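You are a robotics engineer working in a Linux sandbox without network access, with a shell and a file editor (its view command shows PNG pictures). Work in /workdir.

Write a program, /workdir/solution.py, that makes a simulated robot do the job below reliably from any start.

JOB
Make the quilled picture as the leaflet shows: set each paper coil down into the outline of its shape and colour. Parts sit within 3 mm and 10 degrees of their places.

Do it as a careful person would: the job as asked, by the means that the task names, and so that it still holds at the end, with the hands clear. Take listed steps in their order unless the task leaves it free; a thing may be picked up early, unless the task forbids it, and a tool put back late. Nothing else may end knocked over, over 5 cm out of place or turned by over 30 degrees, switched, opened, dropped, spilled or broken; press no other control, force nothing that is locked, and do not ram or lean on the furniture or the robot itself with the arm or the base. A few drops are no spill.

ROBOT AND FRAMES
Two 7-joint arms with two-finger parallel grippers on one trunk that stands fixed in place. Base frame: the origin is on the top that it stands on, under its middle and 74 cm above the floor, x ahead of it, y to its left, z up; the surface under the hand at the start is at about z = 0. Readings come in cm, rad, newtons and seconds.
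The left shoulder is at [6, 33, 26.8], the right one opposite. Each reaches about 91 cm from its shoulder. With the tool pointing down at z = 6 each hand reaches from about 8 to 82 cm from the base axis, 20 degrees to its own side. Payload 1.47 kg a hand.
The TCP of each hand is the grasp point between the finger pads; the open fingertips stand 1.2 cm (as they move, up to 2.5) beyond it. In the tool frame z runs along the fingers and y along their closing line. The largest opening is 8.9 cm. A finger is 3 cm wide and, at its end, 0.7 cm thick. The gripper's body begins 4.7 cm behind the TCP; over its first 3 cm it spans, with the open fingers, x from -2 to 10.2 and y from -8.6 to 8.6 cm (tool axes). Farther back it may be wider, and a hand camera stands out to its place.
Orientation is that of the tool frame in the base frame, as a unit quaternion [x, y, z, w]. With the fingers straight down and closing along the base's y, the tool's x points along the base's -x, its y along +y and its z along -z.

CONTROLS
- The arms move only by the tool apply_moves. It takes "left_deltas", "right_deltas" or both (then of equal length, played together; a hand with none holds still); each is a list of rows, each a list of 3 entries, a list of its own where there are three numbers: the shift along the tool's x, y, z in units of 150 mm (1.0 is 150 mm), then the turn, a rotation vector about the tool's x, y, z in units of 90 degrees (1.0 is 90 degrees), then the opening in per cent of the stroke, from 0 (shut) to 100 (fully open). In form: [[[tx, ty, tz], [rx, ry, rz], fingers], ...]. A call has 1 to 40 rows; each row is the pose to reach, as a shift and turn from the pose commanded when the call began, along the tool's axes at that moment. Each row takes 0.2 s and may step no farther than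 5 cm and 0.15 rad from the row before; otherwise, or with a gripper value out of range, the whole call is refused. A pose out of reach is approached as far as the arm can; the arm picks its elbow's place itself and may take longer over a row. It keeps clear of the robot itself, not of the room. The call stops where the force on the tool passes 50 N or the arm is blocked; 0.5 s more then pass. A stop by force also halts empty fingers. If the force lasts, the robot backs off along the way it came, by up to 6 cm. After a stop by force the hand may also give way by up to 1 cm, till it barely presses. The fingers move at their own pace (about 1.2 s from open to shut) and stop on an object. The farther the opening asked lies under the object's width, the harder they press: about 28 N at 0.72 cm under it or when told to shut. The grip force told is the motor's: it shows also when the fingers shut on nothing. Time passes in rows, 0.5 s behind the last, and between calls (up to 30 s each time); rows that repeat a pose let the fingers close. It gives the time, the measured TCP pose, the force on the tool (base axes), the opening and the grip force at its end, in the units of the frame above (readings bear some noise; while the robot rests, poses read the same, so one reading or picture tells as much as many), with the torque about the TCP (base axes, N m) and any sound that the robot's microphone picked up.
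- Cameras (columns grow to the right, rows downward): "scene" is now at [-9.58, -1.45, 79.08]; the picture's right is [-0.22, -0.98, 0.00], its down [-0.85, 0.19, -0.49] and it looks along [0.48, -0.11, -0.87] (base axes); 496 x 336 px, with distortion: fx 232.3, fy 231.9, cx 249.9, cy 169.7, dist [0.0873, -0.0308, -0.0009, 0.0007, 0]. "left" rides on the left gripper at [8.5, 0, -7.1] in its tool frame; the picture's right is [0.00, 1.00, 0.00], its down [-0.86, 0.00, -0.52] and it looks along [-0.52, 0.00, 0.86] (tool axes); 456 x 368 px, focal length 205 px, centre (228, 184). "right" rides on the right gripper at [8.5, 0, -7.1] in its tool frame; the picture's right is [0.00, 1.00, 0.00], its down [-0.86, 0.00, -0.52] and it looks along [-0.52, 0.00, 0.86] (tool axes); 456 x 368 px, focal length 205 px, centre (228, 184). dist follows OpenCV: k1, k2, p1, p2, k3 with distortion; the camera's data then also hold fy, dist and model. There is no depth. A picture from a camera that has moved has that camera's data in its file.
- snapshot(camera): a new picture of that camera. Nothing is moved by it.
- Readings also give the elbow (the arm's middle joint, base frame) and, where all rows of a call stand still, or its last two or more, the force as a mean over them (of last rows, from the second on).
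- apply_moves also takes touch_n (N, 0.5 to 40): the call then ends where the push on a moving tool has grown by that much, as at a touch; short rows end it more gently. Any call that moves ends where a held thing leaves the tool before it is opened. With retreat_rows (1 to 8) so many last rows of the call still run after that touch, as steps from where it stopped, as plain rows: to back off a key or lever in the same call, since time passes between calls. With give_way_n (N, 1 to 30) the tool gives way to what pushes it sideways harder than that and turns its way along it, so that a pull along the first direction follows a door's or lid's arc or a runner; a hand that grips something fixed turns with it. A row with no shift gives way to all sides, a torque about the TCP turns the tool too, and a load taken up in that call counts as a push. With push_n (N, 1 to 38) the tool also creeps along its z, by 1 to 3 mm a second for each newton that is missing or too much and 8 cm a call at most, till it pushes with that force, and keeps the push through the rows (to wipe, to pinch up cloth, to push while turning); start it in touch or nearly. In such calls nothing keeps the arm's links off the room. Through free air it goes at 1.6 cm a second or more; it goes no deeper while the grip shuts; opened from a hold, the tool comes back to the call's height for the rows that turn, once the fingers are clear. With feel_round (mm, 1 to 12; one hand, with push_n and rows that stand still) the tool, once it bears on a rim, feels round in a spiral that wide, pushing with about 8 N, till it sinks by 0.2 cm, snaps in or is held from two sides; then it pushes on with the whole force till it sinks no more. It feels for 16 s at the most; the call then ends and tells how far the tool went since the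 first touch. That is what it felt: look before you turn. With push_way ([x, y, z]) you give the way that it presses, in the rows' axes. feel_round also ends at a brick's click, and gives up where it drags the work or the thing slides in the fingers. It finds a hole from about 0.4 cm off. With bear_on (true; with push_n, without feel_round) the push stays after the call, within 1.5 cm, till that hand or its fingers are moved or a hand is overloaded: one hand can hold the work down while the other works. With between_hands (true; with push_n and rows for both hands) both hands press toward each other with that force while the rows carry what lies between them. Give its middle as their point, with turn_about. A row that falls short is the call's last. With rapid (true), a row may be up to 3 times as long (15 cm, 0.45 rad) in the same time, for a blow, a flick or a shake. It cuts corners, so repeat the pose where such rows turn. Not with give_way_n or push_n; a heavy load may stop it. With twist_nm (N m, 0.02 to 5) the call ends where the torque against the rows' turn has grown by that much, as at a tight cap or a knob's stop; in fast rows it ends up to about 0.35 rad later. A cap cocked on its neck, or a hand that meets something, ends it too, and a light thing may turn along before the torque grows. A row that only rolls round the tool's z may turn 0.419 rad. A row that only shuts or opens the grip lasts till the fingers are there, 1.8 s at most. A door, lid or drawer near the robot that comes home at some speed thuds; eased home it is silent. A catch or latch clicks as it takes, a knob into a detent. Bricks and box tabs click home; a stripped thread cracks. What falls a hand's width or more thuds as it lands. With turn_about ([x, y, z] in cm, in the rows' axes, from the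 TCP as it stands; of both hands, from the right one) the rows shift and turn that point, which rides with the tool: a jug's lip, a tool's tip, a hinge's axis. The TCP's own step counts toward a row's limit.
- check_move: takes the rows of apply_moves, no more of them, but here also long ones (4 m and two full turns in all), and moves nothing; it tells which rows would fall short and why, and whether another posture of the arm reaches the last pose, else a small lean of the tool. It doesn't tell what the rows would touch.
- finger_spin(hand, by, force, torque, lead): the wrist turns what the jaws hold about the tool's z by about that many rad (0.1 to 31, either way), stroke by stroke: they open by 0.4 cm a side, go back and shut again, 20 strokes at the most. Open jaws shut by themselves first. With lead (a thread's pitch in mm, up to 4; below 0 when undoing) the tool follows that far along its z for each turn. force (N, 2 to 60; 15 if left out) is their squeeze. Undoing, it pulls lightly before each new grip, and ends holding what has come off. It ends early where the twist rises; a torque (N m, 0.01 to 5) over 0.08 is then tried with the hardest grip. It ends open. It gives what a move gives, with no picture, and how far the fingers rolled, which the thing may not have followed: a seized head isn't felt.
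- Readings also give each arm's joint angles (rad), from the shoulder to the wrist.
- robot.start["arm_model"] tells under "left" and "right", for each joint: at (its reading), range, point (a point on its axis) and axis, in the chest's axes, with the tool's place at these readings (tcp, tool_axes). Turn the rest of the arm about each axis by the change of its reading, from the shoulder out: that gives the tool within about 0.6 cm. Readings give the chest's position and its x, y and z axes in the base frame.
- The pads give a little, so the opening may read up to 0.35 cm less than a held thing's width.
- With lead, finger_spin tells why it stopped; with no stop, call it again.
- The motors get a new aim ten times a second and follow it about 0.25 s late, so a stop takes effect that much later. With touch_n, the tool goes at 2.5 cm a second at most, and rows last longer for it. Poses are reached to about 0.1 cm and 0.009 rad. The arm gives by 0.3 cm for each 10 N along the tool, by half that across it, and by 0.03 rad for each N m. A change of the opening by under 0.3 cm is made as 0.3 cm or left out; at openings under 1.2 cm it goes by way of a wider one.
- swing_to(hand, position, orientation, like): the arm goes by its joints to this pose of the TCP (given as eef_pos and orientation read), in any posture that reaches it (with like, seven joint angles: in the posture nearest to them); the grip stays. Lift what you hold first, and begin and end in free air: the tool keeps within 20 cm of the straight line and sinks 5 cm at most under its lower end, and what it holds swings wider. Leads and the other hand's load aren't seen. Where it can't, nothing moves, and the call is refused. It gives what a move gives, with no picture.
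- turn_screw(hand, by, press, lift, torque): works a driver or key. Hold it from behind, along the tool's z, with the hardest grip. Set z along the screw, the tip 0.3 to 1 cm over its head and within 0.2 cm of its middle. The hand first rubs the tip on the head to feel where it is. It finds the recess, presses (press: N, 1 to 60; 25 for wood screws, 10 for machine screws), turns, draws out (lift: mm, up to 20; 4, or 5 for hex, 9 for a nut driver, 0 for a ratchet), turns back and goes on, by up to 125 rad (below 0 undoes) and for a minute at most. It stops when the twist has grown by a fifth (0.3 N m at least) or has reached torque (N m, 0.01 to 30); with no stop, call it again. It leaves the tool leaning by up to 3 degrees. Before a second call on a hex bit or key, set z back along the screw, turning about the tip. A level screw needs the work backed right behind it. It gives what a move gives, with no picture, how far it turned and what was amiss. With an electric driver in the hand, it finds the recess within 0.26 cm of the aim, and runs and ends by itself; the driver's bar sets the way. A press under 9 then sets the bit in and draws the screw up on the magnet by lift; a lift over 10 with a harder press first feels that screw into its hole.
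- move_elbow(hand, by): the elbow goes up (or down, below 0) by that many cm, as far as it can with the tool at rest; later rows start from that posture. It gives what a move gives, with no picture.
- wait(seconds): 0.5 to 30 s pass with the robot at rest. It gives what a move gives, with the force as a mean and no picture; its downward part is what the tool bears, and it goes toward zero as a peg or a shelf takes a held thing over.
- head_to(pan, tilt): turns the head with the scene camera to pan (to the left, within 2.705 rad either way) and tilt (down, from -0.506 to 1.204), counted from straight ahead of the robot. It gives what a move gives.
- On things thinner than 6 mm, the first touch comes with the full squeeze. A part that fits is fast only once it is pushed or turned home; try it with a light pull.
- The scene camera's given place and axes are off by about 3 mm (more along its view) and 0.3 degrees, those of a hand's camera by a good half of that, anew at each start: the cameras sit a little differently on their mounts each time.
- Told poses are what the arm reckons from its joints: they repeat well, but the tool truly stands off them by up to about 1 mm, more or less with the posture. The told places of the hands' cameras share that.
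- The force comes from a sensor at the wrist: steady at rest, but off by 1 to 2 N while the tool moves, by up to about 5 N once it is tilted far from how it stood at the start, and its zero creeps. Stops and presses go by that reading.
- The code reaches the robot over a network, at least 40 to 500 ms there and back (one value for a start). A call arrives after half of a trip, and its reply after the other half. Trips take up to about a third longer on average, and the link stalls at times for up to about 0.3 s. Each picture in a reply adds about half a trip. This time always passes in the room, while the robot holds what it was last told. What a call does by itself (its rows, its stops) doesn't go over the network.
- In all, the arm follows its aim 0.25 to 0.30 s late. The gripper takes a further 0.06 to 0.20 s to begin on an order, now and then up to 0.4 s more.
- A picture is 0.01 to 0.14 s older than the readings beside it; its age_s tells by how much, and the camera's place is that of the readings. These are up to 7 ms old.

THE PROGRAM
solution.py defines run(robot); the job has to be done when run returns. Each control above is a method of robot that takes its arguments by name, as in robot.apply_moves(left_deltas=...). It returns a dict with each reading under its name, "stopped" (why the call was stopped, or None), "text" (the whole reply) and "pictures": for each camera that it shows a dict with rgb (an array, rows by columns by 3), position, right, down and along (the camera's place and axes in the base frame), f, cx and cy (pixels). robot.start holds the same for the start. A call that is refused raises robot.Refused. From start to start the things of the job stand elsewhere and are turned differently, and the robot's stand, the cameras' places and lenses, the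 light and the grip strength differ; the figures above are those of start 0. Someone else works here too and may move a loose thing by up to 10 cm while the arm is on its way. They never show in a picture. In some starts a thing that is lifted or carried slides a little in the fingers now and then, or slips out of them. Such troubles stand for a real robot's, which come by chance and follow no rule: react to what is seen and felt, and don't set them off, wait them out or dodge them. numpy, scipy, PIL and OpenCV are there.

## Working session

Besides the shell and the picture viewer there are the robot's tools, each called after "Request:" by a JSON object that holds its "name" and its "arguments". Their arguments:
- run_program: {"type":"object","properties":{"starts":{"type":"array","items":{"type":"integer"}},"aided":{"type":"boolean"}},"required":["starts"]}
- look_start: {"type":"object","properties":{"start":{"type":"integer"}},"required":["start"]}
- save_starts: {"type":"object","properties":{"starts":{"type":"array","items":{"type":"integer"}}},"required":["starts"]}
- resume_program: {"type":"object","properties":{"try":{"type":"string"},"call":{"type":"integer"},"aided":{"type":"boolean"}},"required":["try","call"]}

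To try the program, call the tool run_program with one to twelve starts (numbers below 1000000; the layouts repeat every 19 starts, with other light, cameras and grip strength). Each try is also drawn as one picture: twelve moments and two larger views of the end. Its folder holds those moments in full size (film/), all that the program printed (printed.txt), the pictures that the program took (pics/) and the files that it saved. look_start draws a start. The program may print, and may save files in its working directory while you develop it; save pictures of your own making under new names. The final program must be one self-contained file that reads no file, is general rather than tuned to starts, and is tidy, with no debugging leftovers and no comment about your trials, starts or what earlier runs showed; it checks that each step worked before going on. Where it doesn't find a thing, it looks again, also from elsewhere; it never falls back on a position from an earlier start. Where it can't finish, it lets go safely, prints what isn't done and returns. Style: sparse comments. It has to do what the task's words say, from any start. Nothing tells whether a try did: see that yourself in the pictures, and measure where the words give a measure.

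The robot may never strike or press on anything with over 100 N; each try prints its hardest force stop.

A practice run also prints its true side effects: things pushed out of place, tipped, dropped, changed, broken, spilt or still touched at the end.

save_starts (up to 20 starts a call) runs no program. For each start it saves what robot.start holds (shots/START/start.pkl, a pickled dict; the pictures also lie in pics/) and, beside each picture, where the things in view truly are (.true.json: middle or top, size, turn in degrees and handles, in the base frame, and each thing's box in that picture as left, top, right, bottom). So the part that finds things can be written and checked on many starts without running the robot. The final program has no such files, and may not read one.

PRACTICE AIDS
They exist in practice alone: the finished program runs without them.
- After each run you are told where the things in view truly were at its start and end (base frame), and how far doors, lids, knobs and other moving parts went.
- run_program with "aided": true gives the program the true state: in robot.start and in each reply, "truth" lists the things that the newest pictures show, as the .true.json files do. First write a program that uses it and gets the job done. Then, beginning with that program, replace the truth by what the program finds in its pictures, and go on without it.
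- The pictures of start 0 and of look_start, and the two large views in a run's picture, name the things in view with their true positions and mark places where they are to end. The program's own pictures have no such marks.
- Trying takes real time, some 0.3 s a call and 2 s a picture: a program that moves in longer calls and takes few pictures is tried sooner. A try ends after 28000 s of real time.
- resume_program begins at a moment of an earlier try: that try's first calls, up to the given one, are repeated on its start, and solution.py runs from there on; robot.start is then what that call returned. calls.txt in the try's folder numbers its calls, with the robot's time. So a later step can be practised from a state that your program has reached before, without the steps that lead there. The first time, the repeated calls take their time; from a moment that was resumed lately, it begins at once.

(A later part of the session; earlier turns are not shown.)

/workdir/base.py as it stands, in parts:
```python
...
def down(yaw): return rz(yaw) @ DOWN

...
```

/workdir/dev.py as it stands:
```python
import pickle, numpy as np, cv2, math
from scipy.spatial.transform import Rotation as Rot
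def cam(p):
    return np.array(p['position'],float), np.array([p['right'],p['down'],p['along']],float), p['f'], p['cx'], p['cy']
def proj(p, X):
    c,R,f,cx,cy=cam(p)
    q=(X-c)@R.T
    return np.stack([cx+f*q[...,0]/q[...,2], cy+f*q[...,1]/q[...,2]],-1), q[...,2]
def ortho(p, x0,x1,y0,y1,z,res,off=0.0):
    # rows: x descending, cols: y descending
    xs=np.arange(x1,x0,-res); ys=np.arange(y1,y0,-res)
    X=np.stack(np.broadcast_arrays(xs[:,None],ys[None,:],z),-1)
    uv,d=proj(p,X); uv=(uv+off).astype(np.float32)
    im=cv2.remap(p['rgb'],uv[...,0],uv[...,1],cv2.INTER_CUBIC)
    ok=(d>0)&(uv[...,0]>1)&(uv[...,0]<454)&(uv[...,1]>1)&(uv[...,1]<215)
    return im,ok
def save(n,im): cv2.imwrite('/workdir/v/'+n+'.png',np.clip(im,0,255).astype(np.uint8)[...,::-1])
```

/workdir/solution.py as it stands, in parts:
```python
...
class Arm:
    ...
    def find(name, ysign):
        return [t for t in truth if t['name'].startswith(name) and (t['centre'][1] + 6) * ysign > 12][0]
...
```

Request:
{"name": "run_program", "arguments": {"starts": [0], "aided": true}}

```text
start 0: the program ran to its end; ended at 195 s after 141 calls; force stops 0; side effects: none; picture: runs/004_start0/film.png
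truly, at the start (base frame, cm): framed quilling board middle [34.5, -6.1, 1.6], turned -92.0 degrees; brown round coil middle [38.9, 27.7, 1.3], turned -95.0 degrees; orange petal coil middle [30.1, -39.9, 1.3], turned 112.0 degrees; yellow petal coil middle [42.7, 12.4, 1.3], turned 93.0 degrees; orange petal coil middle [45.5, 20.3, 1.3], turned 106.0 degrees; yellow petal coil middle [31.7, 13.5, 1.3], turned -97.0 degrees; orange petal coil middle [37.1, -32.9, 1.3], turned 88.0 degrees; yellow petal coil middle [36.9, -40.1, 1.3], turned -83.0 degrees; orange petal coil middle [48.3, -9.8, 1.3], turned -118.0 degrees; yellow petal coil middle [46.8, -23.5, 1.3], turned 6.0 degrees; green leaf coil middle [38.4, 13.3, 1.3], turned 77.0 degrees; green leaf coil middle [25.1, 20.9, 1.3], turned -73.0 degrees; purple oval coil middle [43.9, -33.1, 1.3], turned 67.0 degrees; blue wing coil middle [22.4, -30.5, 1.3], turned -99.0 degrees; blue wing coil middle [34.8, -23.5, 1.3], turned -176.0 degrees; pink wing coil middle [38.7, 20.5, 1.3], turned -105.0 degrees
truly, at the end (base frame, cm): framed quilling board middle [34.5, -6.1, 1.6], turned -92.0 degrees; brown round coil middle [39.0, 27.7, 1.3], turned -95.0 degrees; orange petal coil middle [30.1, -39.9, 1.3], turned 112.0 degrees; yellow petal coil middle [42.7, 12.4, 1.3], turned 93.0 degrees; orange petal coil middle [45.5, 20.3, 1.3], turned 105.0 degrees; yellow petal coil middle [31.7, 13.5, 1.3], turned -97.0 degrees; orange petal coil middle [37.1, -32.9, 1.3], turned 88.0 degrees; yellow petal coil middle [37.1, -40.2, 1.3], turned -90.0 degrees; orange petal coil middle [48.3, -9.8, 1.3], turned -118.0 degrees; yellow petal coil middle [46.8, -23.5, 1.3], turned 6.0 degrees; green leaf coil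 middle [38.4, 13.3, 1.3], turned 77.0 degrees; green leaf coil middle [25.1, 20.9, 1.3], turned -73.0 degrees; purple oval coil middle [43.9, -33.1, 1.3], turned 67.0 degrees; blue wing coil middle [22.4, -30.5, 1.3], turned -99.0 degrees; blue wing coil middle [34.8, -23.5, 1.3], turned -176.0 degrees; pink wing coil middle [38.8, 20.5, 1.3], turned -105.0 degrees
 134.5 stopped in row 11 (left hand): the force on the tool changed by as much as was asked; the commanded pose now lies on the row's line, as far along as the tool got
.538]
chest position: [0.01, -0.01, 26.82]
chest axes: [[1.0, 0.0, 0.0], [0.0, 1.0, 0.0], [0.0, 0.0, 1.0]]
head pan, tilt: [-0.222, 1.059]
stopped in row 11 (left hand): the force on the tool changed by as much as was asked; the commanded pose now lies on the row's line, as far along as the tool got
brown open err [ 0.1  -0.01  0.  ] [0.08 0.08 0.06] F [-0.2, 0.4, 0.5] w 2.72 0.2 136.1 None
spin err [-0.08  0.01 -0.16] [-0.41 -0.31  0.04] F [0.5, -0.2, 0.8] w 3.08 0.0 144.2 None
spin err [-0.11 -0.09 -0.14] [-0.25  0.04  0.11] F [0.0, -0.3, 0.1] w 3.08 0.1 147.8 None
spin err [-0.12 -0.06 -0.12] [-0.23 -0.04  0.15] F [0.0, -0.1, 0.0] w 3.08 0.1 151.4 None
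spin err [-0.07 -0.09 -0.16] [-0.52 -0.34  0.2 ] F [0.0, 0.0, -0.2] w 3.08 0.0 155.1 None
blue down err [-0.686 -6.087  2.72 ] [-0.22  0.26  0.24] F [-0.3, -0.5, 0.0] w 3.48 0.0 163.3 None
blue shut err [-0.686 -6.077  2.73 ] [-0.15  0.17  0.24] F [-0.1, -0.2, 0.0] w 1.67 0.1 165.8 None
blue up err [-0.626 -6.097  2.76 ] [-0.32  0.03  0.33] F [-0.3, 0.0, -0.1] w 1.67 0.0 167.2 None
blue touch err [-0.596 -6.117  2.79 ] [-0.15  0.17  0.24] F [-0.2, -0.3, 0.0] w 1.67 0.0 172.5 None
_joint angles: [0.553, -2.011, -1.388, 3.164, -1.377, 2.011, -0.841]
right_elbow: [-14.2, -51.5, 15.19]
right joints allow a turn about the tool's z of: [3.84, -0.873]
chest position: [0.01, -0.01, 26.82]
chest axes: [[1.0, 0.0, 0.0], [0.0, 1.0, 0.0], [0.0, 0.0, 1.0]]
head pan, tilt: [-0.222, 1.059]
blue open err [-0.586 -6.107  0.   ] [-0.11  0.66  0.24] F [0.0, -0.1, 0.0] w 2.49 0.1 174.4 None
purple down err [-6.07 -3.9   0.09] [0.   0.41 3.78] F [0.2, -0.2, 0.2] w 2.79 0.1 180.8 None
purple shut err [-6.09 -3.88  0.07] [0.   0.41 3.78] F [0.0, -0.3, 0.1] w 0.97 0.1 183.2 None
purple up err [-6.02 -3.89  0.1 ] [-0.09  0.35  3.88] F [-0.1, -0.2, 0.1] w 0.97 0.2 184.8 None
purple touch err [-6.07 -3.93  0.04] [-0.06  0.51  3.78] F [-0.2, -0.4, 0.0] w 0.97 0.1 190.1 None
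403]
right_elbow: [4.2, -62.71, 26.0]
right joints allow a turn about the tool's z of: [3.491, -2.618]
chest position: [0.01, -0.01, 26.82]
chest axes: [[1.0, 0.0, 0.0], [0.0, 1.0, 0.0], [0.0, 0.0, 1.0]]
head pan, tilt: [-0.222, 1.059]
hardest press of base, trunk or arm so far: 56 N
stops so far: 1
purple open err [-6.08 -3.94  0.  ] [-0.06  0.51  3.78] F [-0.2, -0.3, -0.1] w 1.67 0.1 192.0 None
```

```bash
cd /workdir; grep -E " err " runs/004_start0/printed.txt | cut -c1-130 | head -56
python3 -c "
from dev import *
log=pickle.load(open('runs/004_start0/log.pkl','rb'))
T=[]
for nm in ('yellow','orange','green','pink','brown'):
    T.append(np.vstack([cv2.resize([l for l in log if l[0]==nm+':'+k][0][3]['pictures']['left']['rgb'][185:285,178:278],None,fx=3,fy=3,interpolation=cv2.INTER_CUBIC) for k in ('open','shut','up')]))
save('a',np.hstack(T)*1.5)
"
```

```text
spin err [-0.06  0.02 -0.05] [ 0.27  0.19 -0.17] F [-0.1, 0.3, -0.5] w 3.15 0.1 3.7 None
spin err [ 0.02 -0.03 -0.03] [-0.16  0.03  0.05] F [0.1, -0.2, 0.0] w 3.15 0.0 7.5 None
spin err [-0.01 -0.02  0.  ] [-0.07  0.25 -0.04] F [0.1, 0.2, 0.1] w 3.15 0.1 11.1 None
spin err [ 0.03  0.05 -0.03] [-0.16  0.03  0.21] F [-0.2, 0.1, -0.1] w 3.15 0.1 14.8 None
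fine0 err [0.   0.01 0.02] [ 0.16  0.01 -0.18] F [-0.1, 0.1, 0.2] w 3.15 0.1 19.8 None
fine [0.02, 0, 0] err [-0.03  0.    0.  ] [ 0.16  0.01 -0.18] F [-0.1, 0.0, 0.2] w 3.15 0.1 20.9 None
fine [0.02, 0, 0] err [-0.05  0.    0.01] [ 0.16  0.01 -0.18] F [0.0, 0.0, 0.0] w 3.15 0.0 21.9 None
fine [0.02, 0, 0] err [ 0.04 -0.02 -0.01] [ 0.16  0.01 -0.18] F [0.1, 0.2, 0.0] w 3.15 0.0 22.9 None
fine [-0.02, 0, 0] err [ 0.05 -0.02 -0.01] [ 0.16  0.01 -0.18] F [0.0, 0.2, 0.1] w 3.15 0.1 23.9 None
fine [-0.02, 0, 0] err [-0.03 -0.02 -0.01] [ 0.16  0.01 -0.18] F [-0.1, 0.1, 0.0] w 3.15 0.1 25.0 None
fine [0, 0.03, 0] err [-0.02 -0.04  0.  ] [ 0.16  0.01 -0.18] F [0.0, 0.0, 0.0] w 3.15 0.1 26.0 None
fine [0, 0.03, 0] err [0.   0.04 0.01] [ 0.16  0.01 -0.18] F [-0.1, 0.1, -0.1] w 3.15 0.1 27.0 None
fine [0, -0.03, 0] err [-0.01  0.05  0.01] [ 0.16  0.01 -0.18] F [0.0, 0.1, 0.0] w 3.15 0.3 28.1 None
fine [0, 0, 0] err [-0.01  0.06  0.01] [ 0.16  0.01 -0.18] F [-0.2, 0.1, 0.0] w 3.15 0.2 29.1 None
fine [0, 0, 0] err [-0.01  0.06  0.01] [ 0.16  0.01 -0.18] F [-0.2, 0.1, -0.1] w 3.15 0.1 30.2 None
fine [0, 0, -0.3] err [-0.03 -0.07 -0.02] [ 0.16  0.01 -0.18] F [0.0, 0.2, 0.2] w 3.15 0.1 31.2 None
fine [0, 0, -0.3] err [ 0.    0.08 -0.03] [ 0.16  0.01 -0.18] F [-0.2, 0.1, 0.2] w 3.15 0.1 32.2 None
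fine [0, 0, 0.6] err [-0.04  0.05  0.  ] [ 0.16  0.01 -0.18] F [-0.3, 0.1, -0.1] w 3.15 0.0 33.4 None
fine [0, 0, -0.6] err [ 0.01  0.01 -0.02] [ 0.16  0.01 -0.18] F [0.0, -0.1, 0.2] w 3.15 0.1 34.5 None
fine [0, 0, 0.6] err [0.   0.04 0.  ] [ 0.16  0.01 -0.18] F [-0.1, 0.2, 0.0] w 3.15 0.1 35.5 None
fine [0, 0, -0.6] err [0.02 0.02 0.  ] [ 0.16  0.01 -0.18] F [0.2, 0.3, 0.0] w 3.15 0.1 36.6 None
fine [0.1, 0, 0] err [0.01 0.   0.  ] [ 0.16  0.01 -0.18] F [0.1, 0.3, 0.2] w 3.15 0.0 37.7 None
fine [-0.1, 0, 0] err [ 0.02  0.   -0.01] [ 0.16  0.01 -0.18] F [0.1, 0.3, 0.2] w 3.15 0.0 38.7 None
wait err [ 0.03  0.   -0.01] [ 0.16  0.01 -0.18] F [0.3, 0.4, 0.2] w 3.15 0.1 41.5 None
yellow down err [ 0.028 -0.038  0.01 ] [ 0.    0.   -0.08] F [0.0, 0.2, 0.4] w 3.44 0.2 48.1 None
yellow shut err [ 0.018 -0.038  0.01 ] [ 0.   -0.16 -0.08] F [-0.1, 0.1, 0.3] w 1.99 17.5 50.8 None
yellow up err [0.018 0.052 0.05 ] [ 0.   -0.16 -0.08] F [0.5, 0.0, 0.2] w 1.99 17.8 52.2 None
yellow touch err [0.028 0.002 0.3  ] [ 0.   -0.16 -0.08] F [0.2, 0.0, 0.4] w 1.99 17.6 56.6 stopped in row 11 (left hand): the for
yellow open err [0.028 0.002 0.   ] [ 0.   -0.16 -0.08] F [0.0, 0.1, 0.1] w 2.36 0.1 58.2 None
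orange down err [0.043 0.013 0.   ] [-0.07 -0.09 -0.15] F [0.0, 0.0, 0.2] w 3.36 0.0 69.9 None
orange shut err [0.053 0.013 0.   ] [-0.07 -0.09 -0.15] F [0.0, 0.0, 0.2] w 1.99 17.8 72.6 None
orange up err [0.033 0.003 0.02 ] [-0.07 -0.09 -0.15] F [0.0, 0.1, -0.2] w 1.99 18.1 74.1 None
orange touch err [0.033 0.013 0.31 ] [-0.07 -0.09 -0.15] F [0.2, 0.3, 0.9] w 1.99 18.1 78.5 stopped in row 10 (left hand): the for
orange open err [0.033 0.013 0.   ] [-0.07 -0.09 -0.15] F [0.0, 0.2, 0.2] w 2.39 0.0 80.4 None
green down err [0.02 0.06 0.  ] [-0.09 -0.07  0.02] F [0.2, 0.1, 0.2] w 3.19 0.0 92.5 None
green shut err [0.01 0.07 0.  ] [-0.09 -0.07  0.02] F [0.2, 0.3, 0.3] w 1.81 18.5 95.3 None
green up err [ 0.02  0.08 -0.03] [-0.09 -0.07  0.02] F [0.0, 0.3, 0.2] w 1.81 17.6 96.7 None
green touch err [0.05 0.   0.31] [-0.09 -0.07  0.02] F [0.1, 0.0, 0.4] w 1.81 18.5 101.2 stopped in row 11 (left hand): the force 
green open err [0.05 0.   0.  ] [-0.09 -0.07  0.02] F [-0.1, 0.1, 0.3] w 2.2 0.1 102.8 None
pink down err [ 0.046 -0.005 -0.05 ] [-0.09 -0.07 -0.11] F [0.0, 0.2, 0.2] w 3.0 0.1 109.2 None
pink shut err [ 0.056  0.005 -0.02 ] [-0.09 -0.07 -0.11] F [0.2, 0.3, 0.3] w 1.6 18.2 111.9 None
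pink up err [ 0.056  0.065 -0.01 ] [-0.18 -0.14 -0.11] F [0.2, 0.3, 0.2] w 1.6 18.2 113.3 None
pink touch err [ 0.066 -0.005  0.28 ] [-0.09 -0.07 -0.11] F [-0.3, 0.3, 0.6] w 1.6 18.3 118.0 stopped in row 12 (left hand): the f
pink open err [ 0.066 -0.005 -0.01 ] [-0.09 -0.07 -0.11] F [-0.2, 0.4, 0.2] w 1.99 0.1 119.7 None
brown down err [ 0.05 -0.02 -0.02] [0.17 0.15 0.06] F [-0.1, 0.1, 0.5] w 3.69 0.0 126.0 None
brown shut err [ 0.03 -0.02 -0.01] [0.17 0.15 0.06] F [-0.1, 0.3, 0.4] w 2.28 18.0 128.6 None
brown up err [ 0.09  0.06 -0.03] [0.08 0.08 0.06] F [0.0, 0.2, 0.0] w 2.28 17.7 130.1 None
brown touch err [ 0.1  -0.01  0.26] [0.08 0.08 0.06] F [0.2, 0.4, 1.1] w 2.28 18.0 134.5 stopped in row 11 (left hand): the force 
brown open err [ 0.1  -0.01  0.  ] [0.08 0.08 0.06] F [-0.2, 0.4, 0.5] w 2.72 0.2 136.1 None
spin err [-0.08  0.01 -0.16] [-0.41 -0.31  0.04] F [0.5, -0.2, 0.8] w 3.08 0.0 144.2 None
spin err [-0.11 -0.09 -0.14] [-0.25  0.04  0.11] F [0.0, -0.3, 0.1] w 3.08 0.1 147.8 None
spin err [-0.12 -0.06 -0.12] [-0.23 -0.04  0.15] F [0.0, -0.1, 0.0] w 3.08 0.1 151.4 None
spin err [-0.07 -0.09 -0.16] [-0.52 -0.34  0.2 ] F [0.0, 0.0, -0.2] w 3.08 0.0 155.1 None
blue down err [-0.686 -6.087  2.72 ] [-0.22  0.26  0.24] F [-0.3, -0.5, 0.0] w 3.48 0.0 163.3 None
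blue shut err [-0.686 -6.077  2.73 ] [-0.15  0.17  0.24] F [-0.1, -0.2, 0.0] w 1.67 0.1 165.8 None
blue up err [-0.626 -6.097  2.76 ] [-0.32  0.03  0.33] F [-0.3, 0.0, -0.1] w 1.67 0.0 167.2 None
```

View /workdir/v/a.png

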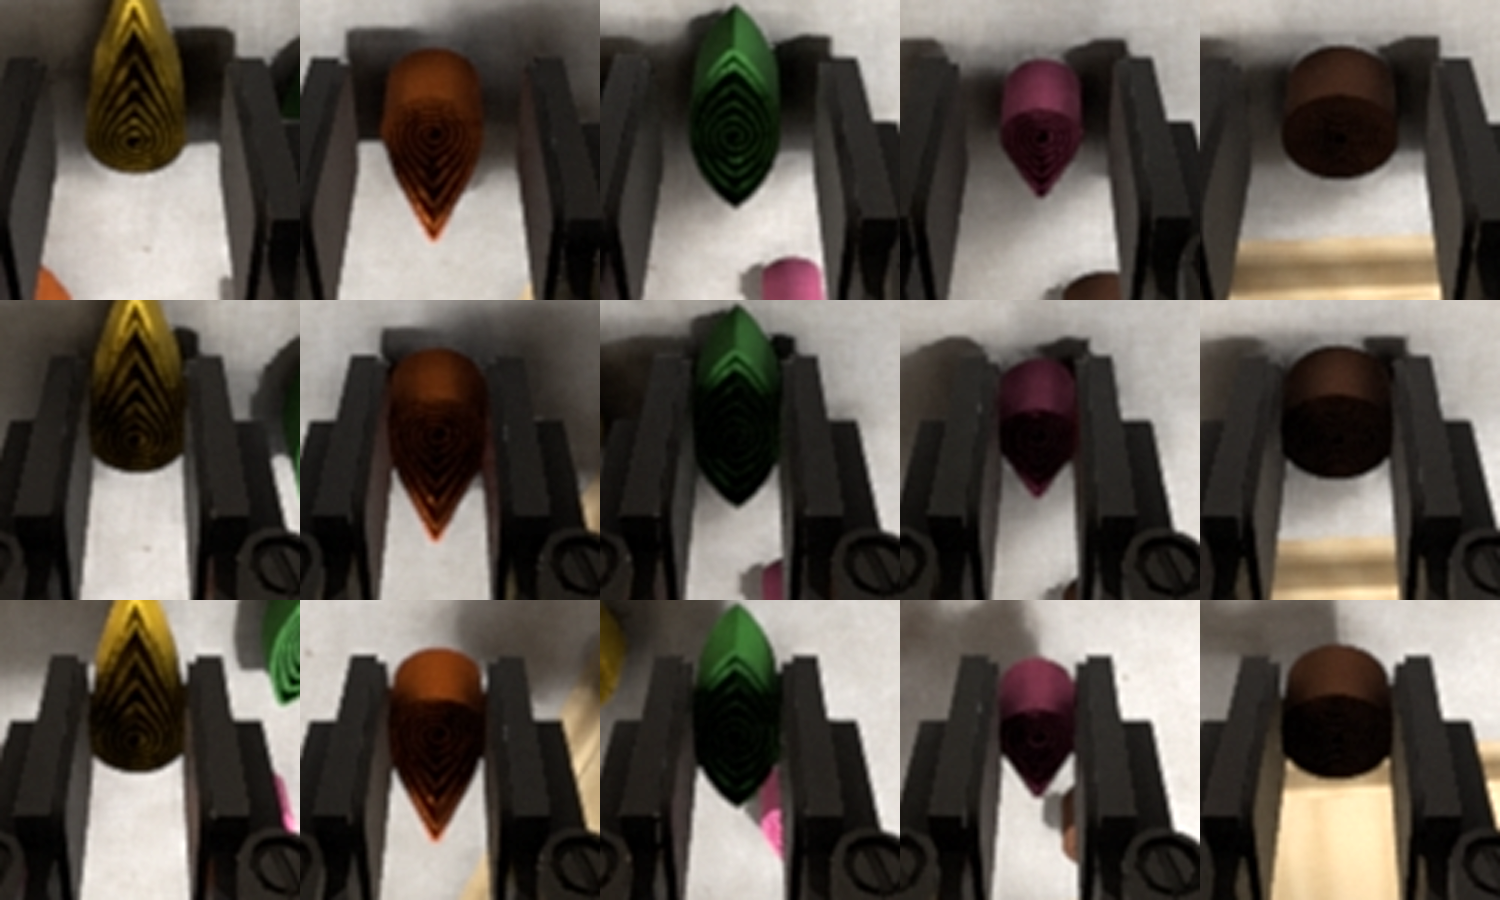

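```bash
cd /workdir && cat > kin.py <<'EOF'
from geo import *
class Kin:
    def __init__(s,m):
        s.q0=np.array(m['at']); s.pt=np.array(m['point'])+[0,0,26.82]; s.ax=np.array(m['axis']); s.ax/=np.linalg.norm(s.ax,axis=1)[:,None]
        s.tcp=np.array(m['tcp'])+[0,0,26.82]; s.R=np.array(m['tool_axes']).T; s.rng=np.array(m['range'])
    def fk(s,q):
        R=np.eye(3); t=np.zeros(3); P=[];A=[]
        for k in range(7):
            P.append(R@s.pt[k]+t); A.append(R@s.ax[k])
            Q=Rot.from_rotvec(s.ax[k]*(q[k]-s.q0[k])).as_matrix()
            t=t+R@(s.pt[k]-Q@s.pt[k]); R=R@Q
        return R@s.tcp+t,R@s.R,np.array(P),np.array(A)
EOF
python3 - <<'EOF'
from kin import *
import json
np.set_printoptions(precision=2,suppress=True,linewidth=150)
st=pickle.load(open('shots/0/start.pkl','rb'))
for side in ('left','right'):
    K=Kin(st['arm_model'][side]); p,R,P,A=K.fk(np.zeros(7)); print(side,p,R.ravel(),'\n',np.c_[P,A])
for flip in (0,1):
  for r in (12,14,16,18,20,22,25,30,40,60,70,73):
    def res(x):
        q=np.array([0,x[0],0,x[1],flip*3.05,x[2],0]); p,R,_,_=K.fk(q); return np.r_[p[0]-6-r,p[2]-3.8,10*R[0,2],10*(R[2,2]+1)]
    o=least_squares(res,[0,2.5,0.6*(1-2*flip)]); x=o.x; P=K.fk([0,x[0],0,x[1],flip*3.05,x[2],0])[2]
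    print(flip,r,x,round(o.cost,3),'elbow',P[3],'wrist',P[5])
for s in range(19):
    st=pickle.load(open(f'shots/{s}/start.pkl','rb')); T={}
    for c in ['scene','left','right']:
        for t in json.load(open(f'shots/{s}/pics/000_{c}.true.json'))['things']: T[(t['name'],tuple(t['centre']))]=t
    out=[]
    for (n,c),t in T.items():
        d=min(math.hypot(c[0]-6,c[1]-33),math.hypot(c[0]-6,c[1]+33))
        if d<25 or c[0]>[k for k in T if 'board' in k[0]][0][1][0]+12 or c[2]!=1.3: out.append(f"{n.split()[0]}{c} d{d:.0f} y{t['yaw']:.0f}")
    p=st['pictures']['scene']; img=p['rgb'].astype(float); ch=img/(img.sum(-1,keepdims=True)+1)
    m=(ch[...,0]>0.5)&(np.abs(ch[...,1]-ch[...,2])<0.07)&(img.sum(-1)>70)
    n,lab,stt,cen=cv2.connectedComponentsWithStats(m.astype(np.uint8))
    for k in range(1,n):
        u=cv2.undistortPoints(cen[k][None,None],np.array([[p['f'],0,p['cx']-.5],[0,p['fy'],p['cy']-.5],[0,0,1]]),p['dist'])[0,0]
        d=u[0]*p['right']+u[1]*p['down']+p['along']; X=p['position']+d*(1.3-p['position'][2])/d[2]
        b=[k for k in T if 'board' in k[0]][0][1]
        if stt[k,4]>3 and X[0]<27 and X[1]<b[1]-13: out.append('red(%.0f,%.0f) d%.0f'%(X[0],X[1],math.hypot(X[0]-6,X[1]+33)))
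    print(s,' | '.join(out[1:]), st['right_eef_pos'], st['right_elbow'][1], st['left_eef_pos'])
EOF
```

```text
left [ -4.08  32.99 115.04] [-1.  0. -0. -0. -1.  0. -0.  0.  1.] 
 [[  6.    33.    26.82   0.     0.    -1.  ]
 [  6.    33.    26.82   0.     1.     0.  ]
 [  6.    33.    56.13  -0.    -0.    -1.  ]
 [ 11.25  33.    56.12  -0.     1.    -0.  ]
 [  3.5   33.01  90.37  -0.    -0.    -1.  ]
 [  3.5   33.01  90.37  -0.     1.    -0.  ]
 [ -4.09  33.   100.07   0.    -0.    -1.  ]]
right [ -4.09 -33.01 115.05] [-1. -0. -0.  0. -1.  0. -0.  0.  1.] 
 [[  6.   -33.    26.82   0.     0.     1.  ]
 [  6.   -33.    26.82   0.     1.     0.  ]
 [  6.   -33.    56.12  -0.     0.     1.  ]
 [ 11.25 -33.    56.12  -0.     1.    -0.  ]
 [  3.5  -33.    90.38  -0.     0.     1.  ]
 [  3.5  -33.    90.38  -0.     1.    -0.  ]
 [ -4.09 -33.   100.07  -0.     0.     1.  ]]
0 12 [-2.1   3.54  1.72] 0.027 elbow [-21.95 -33.    16.58] wrist [ 11.03 -33.    28.66]
0 14 [-1.31  3.42  1.03] 0.0 elbow [-20.93 -33.    39.52] wrist [ 12.41 -33.    28.47]
0 16 [-0.94  3.33  0.75] 0.0 elbow [-14.51 -33.    48.4 ] wrist [ 14.41 -33.    28.47]
0 18 [-0.72  3.26  0.6 ] 0.0 elbow [ -9.39 -33.    52.31] wrist [ 16.41 -33.    28.47]
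0 20 [-0.57  3.19  0.52] 0.0 elbow [ -5.34 -33.    54.35] wrist [ 18.41 -33.    28.47]
0 22 [-0.45  3.12  0.47] 0.0 elbow [ -2.04 -33.    55.49] wrist [ 20.41 -33.    28.47]
0 25 [-0.31  3.02  0.43] 0.0 elbow [  2.01 -33.    56.32] wrist [ 23.41 -33.    28.47]
0 30 [-0.13  2.85  0.42] 0.0 elbow [  7.33 -33.    56.56] wrist [ 28.41 -33.    28.47]
0 40 [0.15 2.51 0.49] 0.0 elbow [ 15.45 -33.    55.05] wrist [ 38.41 -33.    28.47]
0 60 [0.67 1.66 0.81] 0.0 elbow [ 28.3  -33.    46.55] wrist [ 58.41 -33.    28.47]
0 70 [1.07 0.95 1.12] 0.0 elbow [ 34.19 -33.    36.38] wrist [ 68.41 -33.    28.47]
0 73 [1.37 0.4  1.35] 0.021 elbow [ 35.76 -33.    27.51] wrist [ 70.88 -33.    28.33]
1 12 [-0.23  2.95 -0.42] 0.0 elbow [  4.51 -33.    56.55] wrist [ 25.56 -33.    28.43]
1 14 [-0.16  2.88 -0.42] 0.0 elbow [  6.56 -33.    56.58] wrist [ 27.56 -33.    28.43]
1 16 [-0.1   2.81 -0.42] 0.0 elbow [  8.43 -33.    56.49] wrist [ 29.56 -33.    28.43]
1 18 [-0.04  2.75 -0.43] 0.0 elbow [ 10.18 -33.    56.3 ] wrist [ 31.56 -33.    28.43]
1 20 [ 0.02  2.68 -0.45] 0.0 elbow [ 11.82 -33.    56.02] wrist [ 33.56 -33.    28.43]
1 22 [ 0.07  2.61 -0.46] 0.0 elbow [ 13.38 -33.    55.66] wrist [ 35.56 -33.    28.43]
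1 25 [ 0.15  2.5  -0.49] 0.0 elbow [ 15.6 -33.   55. ] wrist [ 38.56 -33.    28.43]
1 30 [ 0.28  2.32 -0.55] 0.0 elbow [ 19.05 -33.    53.58] wrist [ 43.56 -33.    28.42]
1 40 [ 0.53  1.9  -0.71] 0.0 elbow [ 25.41 -33.    49.39] wrist [ 53.57 -33.    28.4 ]
1 60 [ 1.36  0.4  -1.29] 0.515 elbow [ 35.75 -33.    27.81] wrist [ 70.86 -33.    28.96]
1 70 [ 1.36  0.4  -0.95] 10.673 elbow [ 35.75 -33.    27.94] wrist [ 70.85 -33.    29.22]
1 73 [ 1.36  0.4  -0.84] 16.173 elbow [ 35.76 -33.    27.72] wrist [ 70.87 -33.    28.73]
0 orange(48.3, -9.8, 1.3) d48 y-118 | yellow(46.8, -23.5, 1.3) d42 y6 | green(25.1, 20.9, 1.3) d23 y-73 | blue(22.4, -30.5, 1.3) d17 y-99 [45.3, -30.77, 26.59] -46.7 [38.71, 5.86, 29.34]
1 yellow(49.4, 20.1, 1.3) d45 y114 | green(25.4, 33.8, 1.3) d19 y-71 | blue(13.4, -23.6, 0.8) d12 y24 | red(22,-20) d21 [40.85, -21.76, 28.58] -47.63 [43.99, 14.34, 29.17]
2 orange(43.6, -24.4, 1.3) d39 y118 | yellow(26.5, -24.1, 1.3) d22 y-88 | green(20.1, 22.2, 1.3) d18 y-72 | blue(20.0, -26.9, 1.3) d15 y-170 | pink(26.4, -31.3, 1.3) d20 y109 | red(6,-23) d10 [47.43, -45.47, 28.81] -29.19 [46.24, -1.39, 28.28]
3 orange(47.2, -11.4, 1.3) d47 y38 | green(24.3, 32.7, 1.3) d18 y-71 | blue(22.0, -17.0, 1.3) d23 y-23 | red(15,-19) d17 [40.96, -21.52, 29.42] -47.48 [37.53, 11.19, 35.05]
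4 orange(25.9, -28.2, 1.3) d20 y113 | yellow(28.0, 26.7, 1.3) d23 y43 | yellow(43.8, 6.3, 1.3) d46 y101 | green(43.8, 13.8, 1.3) d42 y102 | green(20.2, 32.5, 1.3) d14 y-72 | blue(18.0, -26.3, 1.3) d14 y66 | red(9,-16) d17 [34.98, -17.6, 34.95] -44.51 [36.72, 13.56, 31.61]
5 orange(29.7, -36.6, 1.3) d24 y113 | yellow(47.7, 15.6, 1.3) d45 y-95 | green(24.0, 24.2, 1.3) d20 y-72 | blue(20.7, -22.0, 1.3) d18 y-106 | blue(47.2, -11.1, 1.3) d47 y-103 [47.96, -37.42, 29.22] -26.5 [38.72, 6.22, 33.95]
6 orange(46.8, -20.6, 1.3) d43 y-152 | green(24.3, 27.7, 1.3) d19 y-71 | blue(8.1, -17.2, 0.8) d16 y-87 | red(16,-31) d10 [40.3, -22.74, 27.42] -48.6 [38.8, 5.24, 30.19]
7 yellow(48.4, 5.4, 1.3) d51 y49 | orange(47.4, -33.4, 1.3) d41 y153 | blue(25.5, -43.9, 1.3) d22 y-56 [40.22, -42.68, 30.17] -21.4 [46.23, -1.42, 32.81]
8 yellow(47.8, 16.0, 1.3) d45 y-102 | orange(46.7, -14.2, 1.3) d45 y113 | green(24.3, 32.7, 1.3) d18 y-71 | blue(22.9, -22.8, 1.3) d20 y68 | red(8,-15) d18 [43.05, -16.99, 28.0] -42.4 [42.34, 18.63, 24.75]
9 yellow(47.5, 21.7, 1.3) d43 y66 | orange(48.2, -15.2, 1.3) d46 y150 | green(23.7, 32.4, 1.3) d18 y-70 | blue(24.2, -26.5, 1.3) d19 y-28 | red(22,-21) d20 [39.65, -23.91, 31.09] -46.3 [37.5, 11.2, 33.63]
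10 orange(26.1, -45.6, 1.3) d24 y113 | yellow(26.2, -31.2, 1.3) d20 y-88 | green(19.7, 15.0, 1.3) d23 y-71 | pink(26.2, -38.4, 1.3) d21 y109 [37.97, -44.13, 34.97] -21.58 [46.0, -5.15, 22.59]
11 yellow(47.2, 8.9, 1.3) d48 y21 | orange(47.3, -23.8, 1.3) d42 y-23 | green(25.0, 19.6, 1.3) d23 y-72 | blue(25.7, -30.6, 1.3) d20 y-129 [19.28, -59.21, 30.86] -19.89 [46.31, 0.86, 34.59]
12 orange(26.7, -26.7, 1.3) d22 y113 | yellow(27.1, 26.7, 1.3) d22 y-96 | green(20.4, 34.0, 1.3) d14 y-71 | blue(16.6, -29.9, 1.3) d11 y-93 | red(22,-24) d18 [44.55, -12.56, 28.25] -33.39 [41.88, 19.83, 28.33]
13 green(24.5, 22.5, 1.3) d21 y-71 | blue(26.8, -42.2, 1.3) d23 y53 [35.98, -29.12, 34.96] -53.2 [45.46, 8.75, 25.88]
14 orange(48.3, -2.8, 1.3) d52 y-82 | green(24.7, 19.6, 1.3) d23 y-72 | blue(25.5, -29.6, 1.3) d20 y-113 | red(24,-46) d22 [37.46, -27.15, 32.86] -51.51 [46.09, 4.38, 35.04]
15 orange(47.9, -18.3, 1.3) d44 y-94 | green(24.3, 22.7, 1.3) d21 y-71 | blue(22.6, -39.8, 1.3) d18 y98 | red(10,-22) d11 [37.03, -27.71, 31.82] -52.19 [52.22, 3.4, 31.25]
16 orange(26.1, -37.9, 1.3) d21 y114 | orange(43.5, -5.8, 1.3) d46 y93 | yellow(25.7, -21.5, 1.3) d23 y-1 | green(19.3, 22.7, 1.3) d17 y-71 | blue(21.8, -26.0, 1.3) d17 y114 | red(22,-38) d17 [37.89, -26.57, 29.39] -51.6 [38.54, 6.91, 28.11]
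17 yellow(47.2, 5.1, 1.3) d50 y78 | blue(25.9, -46.5, 1.3) d24 y-153 | red(22,-33) d16 [38.0, -51.78, 35.62] -25.6 [45.58, -8.1, 27.86]
18 blue(21.3, -43.6, 1.3) d19 y121 | red(24,-53) d27 [33.72, -36.5, 34.63] -16.99 [46.24, -1.85, 24.72]
```

```bash
cd /workdir && cat >> geo.py <<'EOF'
def sproj(p,X):
    c=np.array(p['position']); R=np.array([p['right'],p['down'],p['along']]); q=(X-c)@R.T; x=q[...,0]/q[...,2]; y=q[...,1]/q[...,2]
    k1,k2,p1,p2,k3=p['dist']; r2=x*x+y*y; k=1+r2*(k1+r2*(k2+r2*k3))
    return np.stack([p['cx']-.5+p['f']*(x*k+2*p1*x*y+p2*(r2+2*x*x)),p['cy']-.5+p['fy']*(y*k+p1*(r2+2*y*y)+2*p2*x*y)],-1),r2
def sortho(p,x0,x1,y0,y1,z,res):
    xs=np.arange(x1,x0,-res); ys=np.arange(y1,y0,-res)
    X=np.stack(np.broadcast_arrays(xs[:,None],ys[None,:],z),-1); uv,r2=sproj(p,X); uv[r2>2.2]=-9; uv=uv.astype(np.float32)
    return cv2.remap(p['rgb'],uv[...,0],uv[...,1],cv2.INTER_CUBIC)
EOF
python3 - <<'EOF'
from geo import *
out=[]
for s in (0,1,12,18):
    p=pickle.load(open(f'shots/{s}/start.pkl','rb'))['pictures']['scene']
    im=sortho(p,-15,85,-85,65,0.0,0.2).copy()
    for x in range(-10,85,10): cv2.line(im,(0,int((85-x)*5)),(750,int((85-x)*5)),(0,255,255),1) if x%20==0 else 0; cv2.putText(im,str(x),(0,int((85-x)*5)),0,.4,(255,0,0))
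    for y in range(-80,65,10): cv2.line(im,(int((65-y)*5),0),(int((65-y)*5),500),(0,255,255),1) if y%20==0 else 0; cv2.putText(im,str(y),(int((65-y)*5),10),0,.4,(255,0,0))
    out.append(im)
save('a',np.vstack([np.hstack(out[:2]),np.hstack(out[2:])]))
EOF
```

```text
(no output)
```

View /workdir/v/a.png

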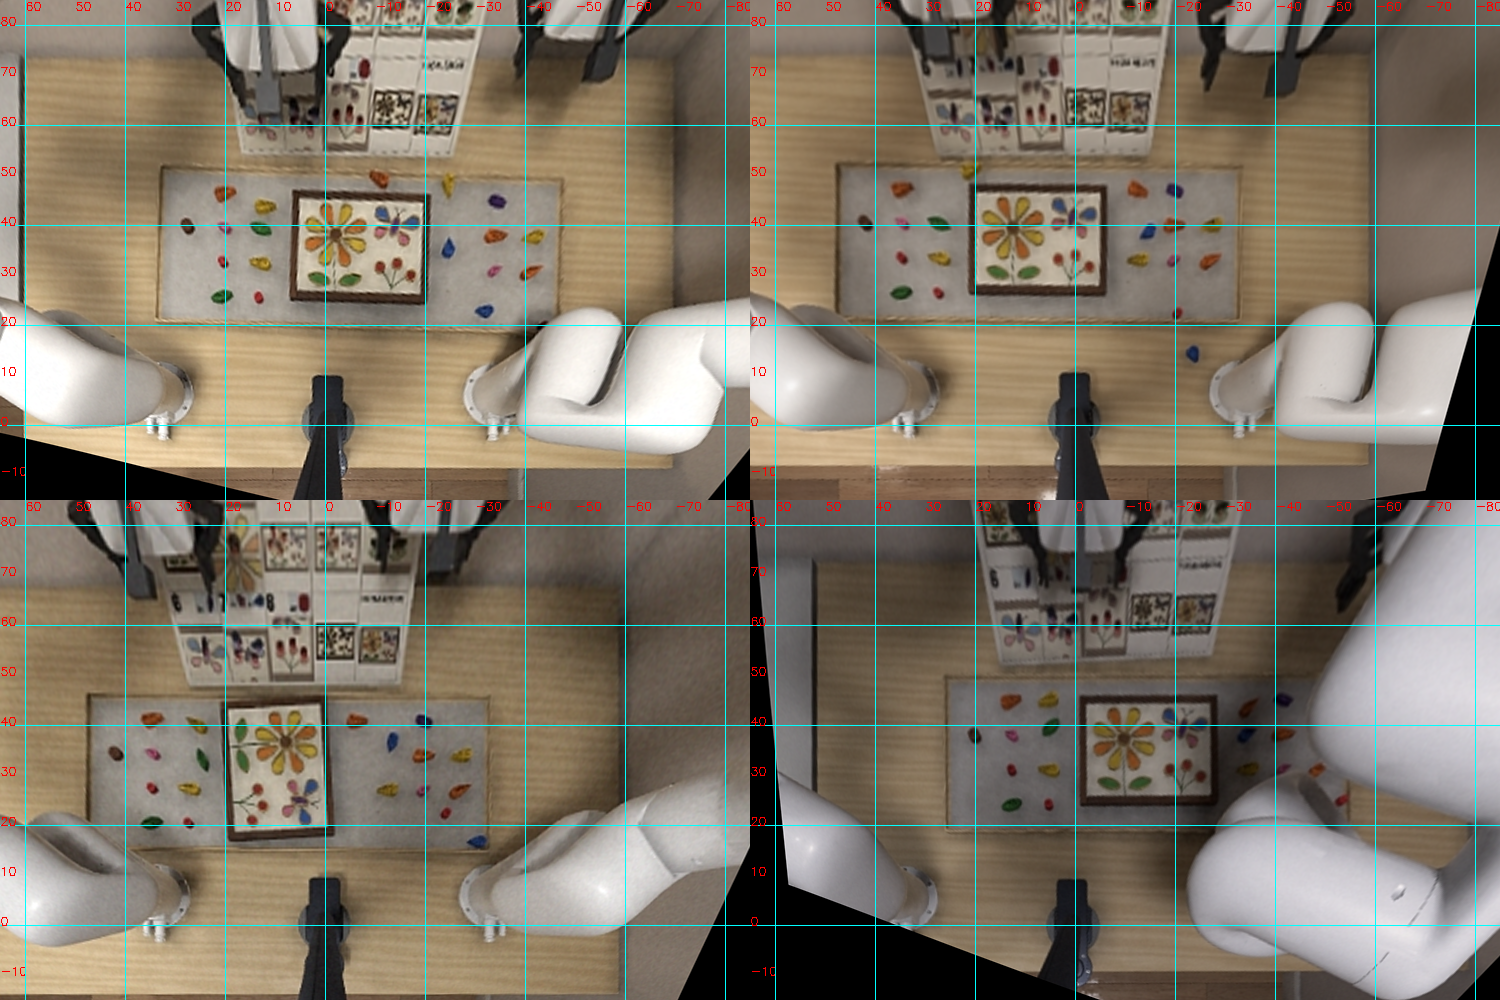

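```bash
cd /workdir && cat > explore4.py <<'EOF'
def wrap(a): return (a + math.pi) % (2 * math.pi) - math.pi
def like(side, p, yaw, flip):
    s = 1 if side == 'left' else -1
    az = math.atan2(p[1] - 33 * s, p[0] - 6); r = math.hypot(p[1] - 33 * s, p[0] - 6) + (7.6 if flip else -7.6)
    h = p[2] + 24.67 - 26.82; d = math.hypot(r, h); a, b = 29.77, 35.11
    up = math.atan2(r, h) - math.acos((a * a + d * d - b * b) / (2 * a * d))
    bend = math.pi - math.acos((a * a + b * b - d * d) / (2 * a * b))
    q2 = up - 0.177; q4 = bend + 0.177 + 0.2225
    q6 = math.pi - q2 - q4
    return [-s * az, q2, 0, q4, 3.0 * flip, -q6 if flip else q6, s * wrap(yaw - az - (0 if flip else math.pi))]
def run(robot):
    def swing(side, p, yaw, flip):
        q = like(side, p, yaw, flip)
        try:
            r = robot.swing_to(hand=side, position=list(p), orientation=list(Rot.from_matrix(down(yaw)).as_quat()), like=q)
            print('swing', side, p, np.round(q, 2), r[side + '_joint angles'], r[side + '_eef_pos'], r[side + '_elbow'], r['time'], r['stopped'])
        except robot.Refused as e:
            print('refused', side, p, e)
    def probe(side, p0, yaw0, flip, pts):
        s = 1 if side == 'left' else -1
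        R0 = down(yaw0); az0 = math.atan2(p0[1] - 33 * s, p0[0] - 6); base = 0 if flip else math.pi
        for x, y in pts:
            az = math.atan2(y - 33 * s, x - 6); out = []; why = {}
            for q in range(-150, 151, 50):
                turn = az - az0 + math.radians(q) - wrap(yaw0 - az0 - base)
                rows = []
                for k in range(1, 5):
                    p = np.array(p0) + (np.array([x, y, 8]) - p0) * k / 4
                    rows.append([list(R0.T @ (p - p0) / 15), list(Rot.from_rotvec([0, 0, -turn * k / 4]).as_rotvec() / (math.pi / 2)), 35])
                rows.append([list(R0.T @ (np.array([x, y, 3.3]) - p0) / 15), rows[-1][1], 35])
                t = robot.check_move(**{side + '_deltas': rows})['text']
                out.append('ok' if 'every row' in t else '--')
                if 'every row' not in t: why[q] = t[t.find(':') + 2:][:170]
            print(side, flip, (x, y), round(math.hypot(x - 6, y - 33 * s)), ' '.join(out), '#', list(why.items())[len(why) // 2] if why else '')
    print(robot.move_elbow(hand='right', by=20)['right_joint angles'])
    print(robot.move_elbow(hand='left', by=20)['left_joint angles'])
    robot.apply_moves(left_deltas=[[[0, 0, 0], [0, 0, 0], 35]] * 3, right_deltas=[[[0, 0, 0], [0, 0, 0], 35]] * 3)
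    Rp = [(6, -23), (10, -22), (13.4, -23.6), (8, -15), (8.1, -17.2), (16, -31), (16.6, -29.9), (18, -26.3), (15, -19), (22, -33), (22, -38), (21.3, -43.6), (22.4, -30.5), (26, -38), (28, -33)]
    Lp = [(20.2, 32.5), (20.1, 22.2), (24.3, 32.7), (25.4, 33.8)]
    swing('right', (38, -42, 22), -1.8, 0)
    swing('left', (32, 0, 14), 1.5, 0)
    probe('left', (32, 0, 14), 1.5, 0, Rp)
    swing('left', (38, 42, 22), 1.8, 0)
    swing('right', (32, 0, 14), -1.5, 0)
    probe('right', (32, 0, 14), -1.5, 0, Lp + Rp[-2:])
    for flip in (1, -1):
        swing('right', (30, -25, 16), -1.5, flip)
        robot.snapshot(camera='scene')
        probe('right', (30, -25, 16), -1.5, flip, Rp + [(35, -10), (40, 5)])
    swing('right', (38, -42, 22), -1.8, 0)
    for flip in (1, -1):
        swing('left', (30, 25, 16), 1.5, flip)
        probe('left', (30, 25, 16), 1.5, flip, Lp + [(30, 0)])
EOF
cat base.py explore4.py > solution.py
```

```text
(no output)
```

Request:
{"name": "run_program", "arguments": {"starts": [18], "aided": true}}

```text
start 18: the program ran to its end; ended at 77 s after 469 calls; force stops 0; side effects: none; picture: runs/005_start18/film.png
truly, at the start (base frame, cm): framed quilling board middle [34.5, -14.7, 1.6], turned -90.0 degrees; brown round coil middle [37.8, 19.3, 1.3], turned -93.0 degrees; orange petal coil middle [31.2, -48.6, 1.3], turned 114.0 degrees; yellow petal coil middle [44.6, 4.9, 1.3], turned -70.0 degrees; orange petal coil middle [44.6, 12.1, 1.3], turned 107.0 degrees; yellow petal coil middle [31.0, 4.8, 1.3], turned -95.0 degrees; orange petal coil middle [38.0, -41.3, 1.3], turned 90.0 degrees; yellow petal coil middle [38.0, -48.5, 1.3], turned -81.0 degrees; orange petal coil middle [43.4, -34.6, 1.3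], turned 128.0 degrees; yellow petal coil middle [31.2, -34.2, 1.3], turned -87.0 degrees; green leaf coil middle [39.4, 4.4, 1.3], turned -52.0 degrees; green leaf coil middle [24.2, 12.0, 1.3], turned -71.0 degrees; purple oval coil middle [44.8, -41.3, 1.3], turned 68.0 degrees; blue wing coil middle [21.3, -43.6, 1.3], turned 121.0 degrees; blue wing coil middle [38.0, -34.1, 1.3], turned 109.0 degrees; pink wing coil middle [37.8, 12.1, 1.3], turned -103.0 degrees
truly, at the end (base frame, cm): framed quilling board middle [34.5, -14.7, 1.6], turned -90.0 degrees; brown round coil middle [37.8, 19.3, 1.3], turned -93.0 degrees; orange petal coil middle [31.2, -48.6, 1.3], turned 114.0 degrees; yellow petal coil middle [44.6, 4.9, 1.3], turned -70.0 degrees; orange petal coil middle [44.6, 12.1, 1.3], turned 107.0 degrees; yellow petal coil middle [31.0, 4.8, 1.3], turned -95.0 degrees; orange petal coil middle [38.0, -41.3, 1.3], turned 90.0 degrees; yellow petal coil middle [38.0, -48.5, 1.3], turned -81.0 degrees; orange petal coil middle [43.4, -34.6, 1.3], turned 128.0 degrees; yellow petal coil middle [31.2, -34.2, 1.3], turned -87.0 degrees; green leaf coil middle [39.4, 4.4, 1.3], turned -52.0 degrees; green leaf coil middle [24.2, 12.0, 1.3], turned -71.0 degrees; purple oval coil middle [44.8, -41.3, 1.3], turned 68.0 degrees; blue wing coil middle [21.3, -43.6, 1.3], turned 121.0 degrees; blue wing coil middle [38.0, -34.1, 1.3], turned 109.0 degrees; pink wing coil middle [37.8, 12.1, 1.3], turned -103.0 degrees
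ght -1 (40, 5) 51 ok ok ok ok -- -- -- # (100, 'row 4, 5 (row 4: joint 6, 7 at its end (1 is at the shoulder); short by 1.1 cm and 0.646 rad; another posture of the arm reaches the last pose)')
swing right (38, -42, 22) [-0.27 -0.46  0.    2.51  0.    1.1  -1.62] [-0.241, -0.461, -0.031, 2.503, -0.012, 1.1, -1.606] [38.06, -42.0, 22.02] [-2.08, -31.2, 55.4] 59.6 None
swing left (30, 25, 16) [ 0.32 -0.12  0.    2.39  3.   -0.88  1.82] [0.819, -0.14, -0.454, 2.386, 3.063, -0.885, 1.918] [29.99, 25.02, 16.03] [8.12, 34.07, 56.51] 64.3 None
left 1 (20.2, 32.5) 14 -- -- -- -- ok -- ok # (-50, "row 4, 5 (row 4: the arm would meet the robot's body; short by 3.8 cm and 0.628 rad; another posture of the arm reaches the last pose)")
left 1 (20.1, 22.2) 18 -- -- ok ok ok ok ok # (-100, 'row 4, 5 (row 4: joint 5, 7 at its end (1 is at the shoulder); short by 1.0 cm and 1.536 rad; another posture of the arm reaches the last pose)')
left 1 (24.3, 32.7) 18 -- -- ok ok ok ok ok # (-100, 'row 4, 5 (row 4: joint 5, 7 at its end (1 is at the shoulder); short by 0.9 cm and 1.623 rad; another posture of the arm reaches the last pose)')
left 1 (25.4, 33.8) 19 -- -- ok ok ok ok -- # (-100, 'row 4, 5 (row 4: joint 5, 7 at its end (1 is at the shoulder); short by 0.9 cm and 1.623 rad; another posture of the arm reaches the last pose)')
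left 1 (30, 0) 41 -- -- -- -- -- -- -- # (0, 'row 4, 5 (row 4: joint 1 at its end (1 is at the shoulder); short by 2.7 cm and 0.262 rad; another posture of the arm reaches the last pose)')
swing left (30, 25, 16) [ 0.32 -0.12  0.    2.39 -3.   -0.88  1.82] [-0.14, -0.136, 0.421, 2.386, -3.072, -0.883, 1.735] [30.03, 25.07, 15.98] [7.11, 31.01, 56.5] 74.8 None
left -1 (20.2, 32.5) 14 -- -- -- -- ok -- ok # (-50, "row 4, 5 (row 4: the arm would meet the robot's body; short by 3.9 cm and 0.646 rad; another posture of the arm reaches the last pose)")
left -1 (20.1, 22.2) 18 -- -- ok ok ok ok ok # (-100, "row 4, 5 (row 4: the arm would meet the robot's body; short by 0.1 cm and 0.122 rad; another posture of the arm reaches the last pose)")
left -1 (24.3, 32.7) 18 ok -- ok ok ok ok ok # (-100, "row 5 (row 5: the arm would meet the robot's body; short by 0.6 cm and 0.0 rad; another posture of the arm reaches the last pose)")
left -1 (25.4, 33.8) 19 ok ok ok ok ok ok ok # 
left -1 (30, 0) 41 -- -- -- ok ok ok ok # (-100, "row 4, 5 (row 4: the arm would meet the robot's body; short by 0.5 cm and 0.384 rad; another posture of the arm reaches the last pose)")
```

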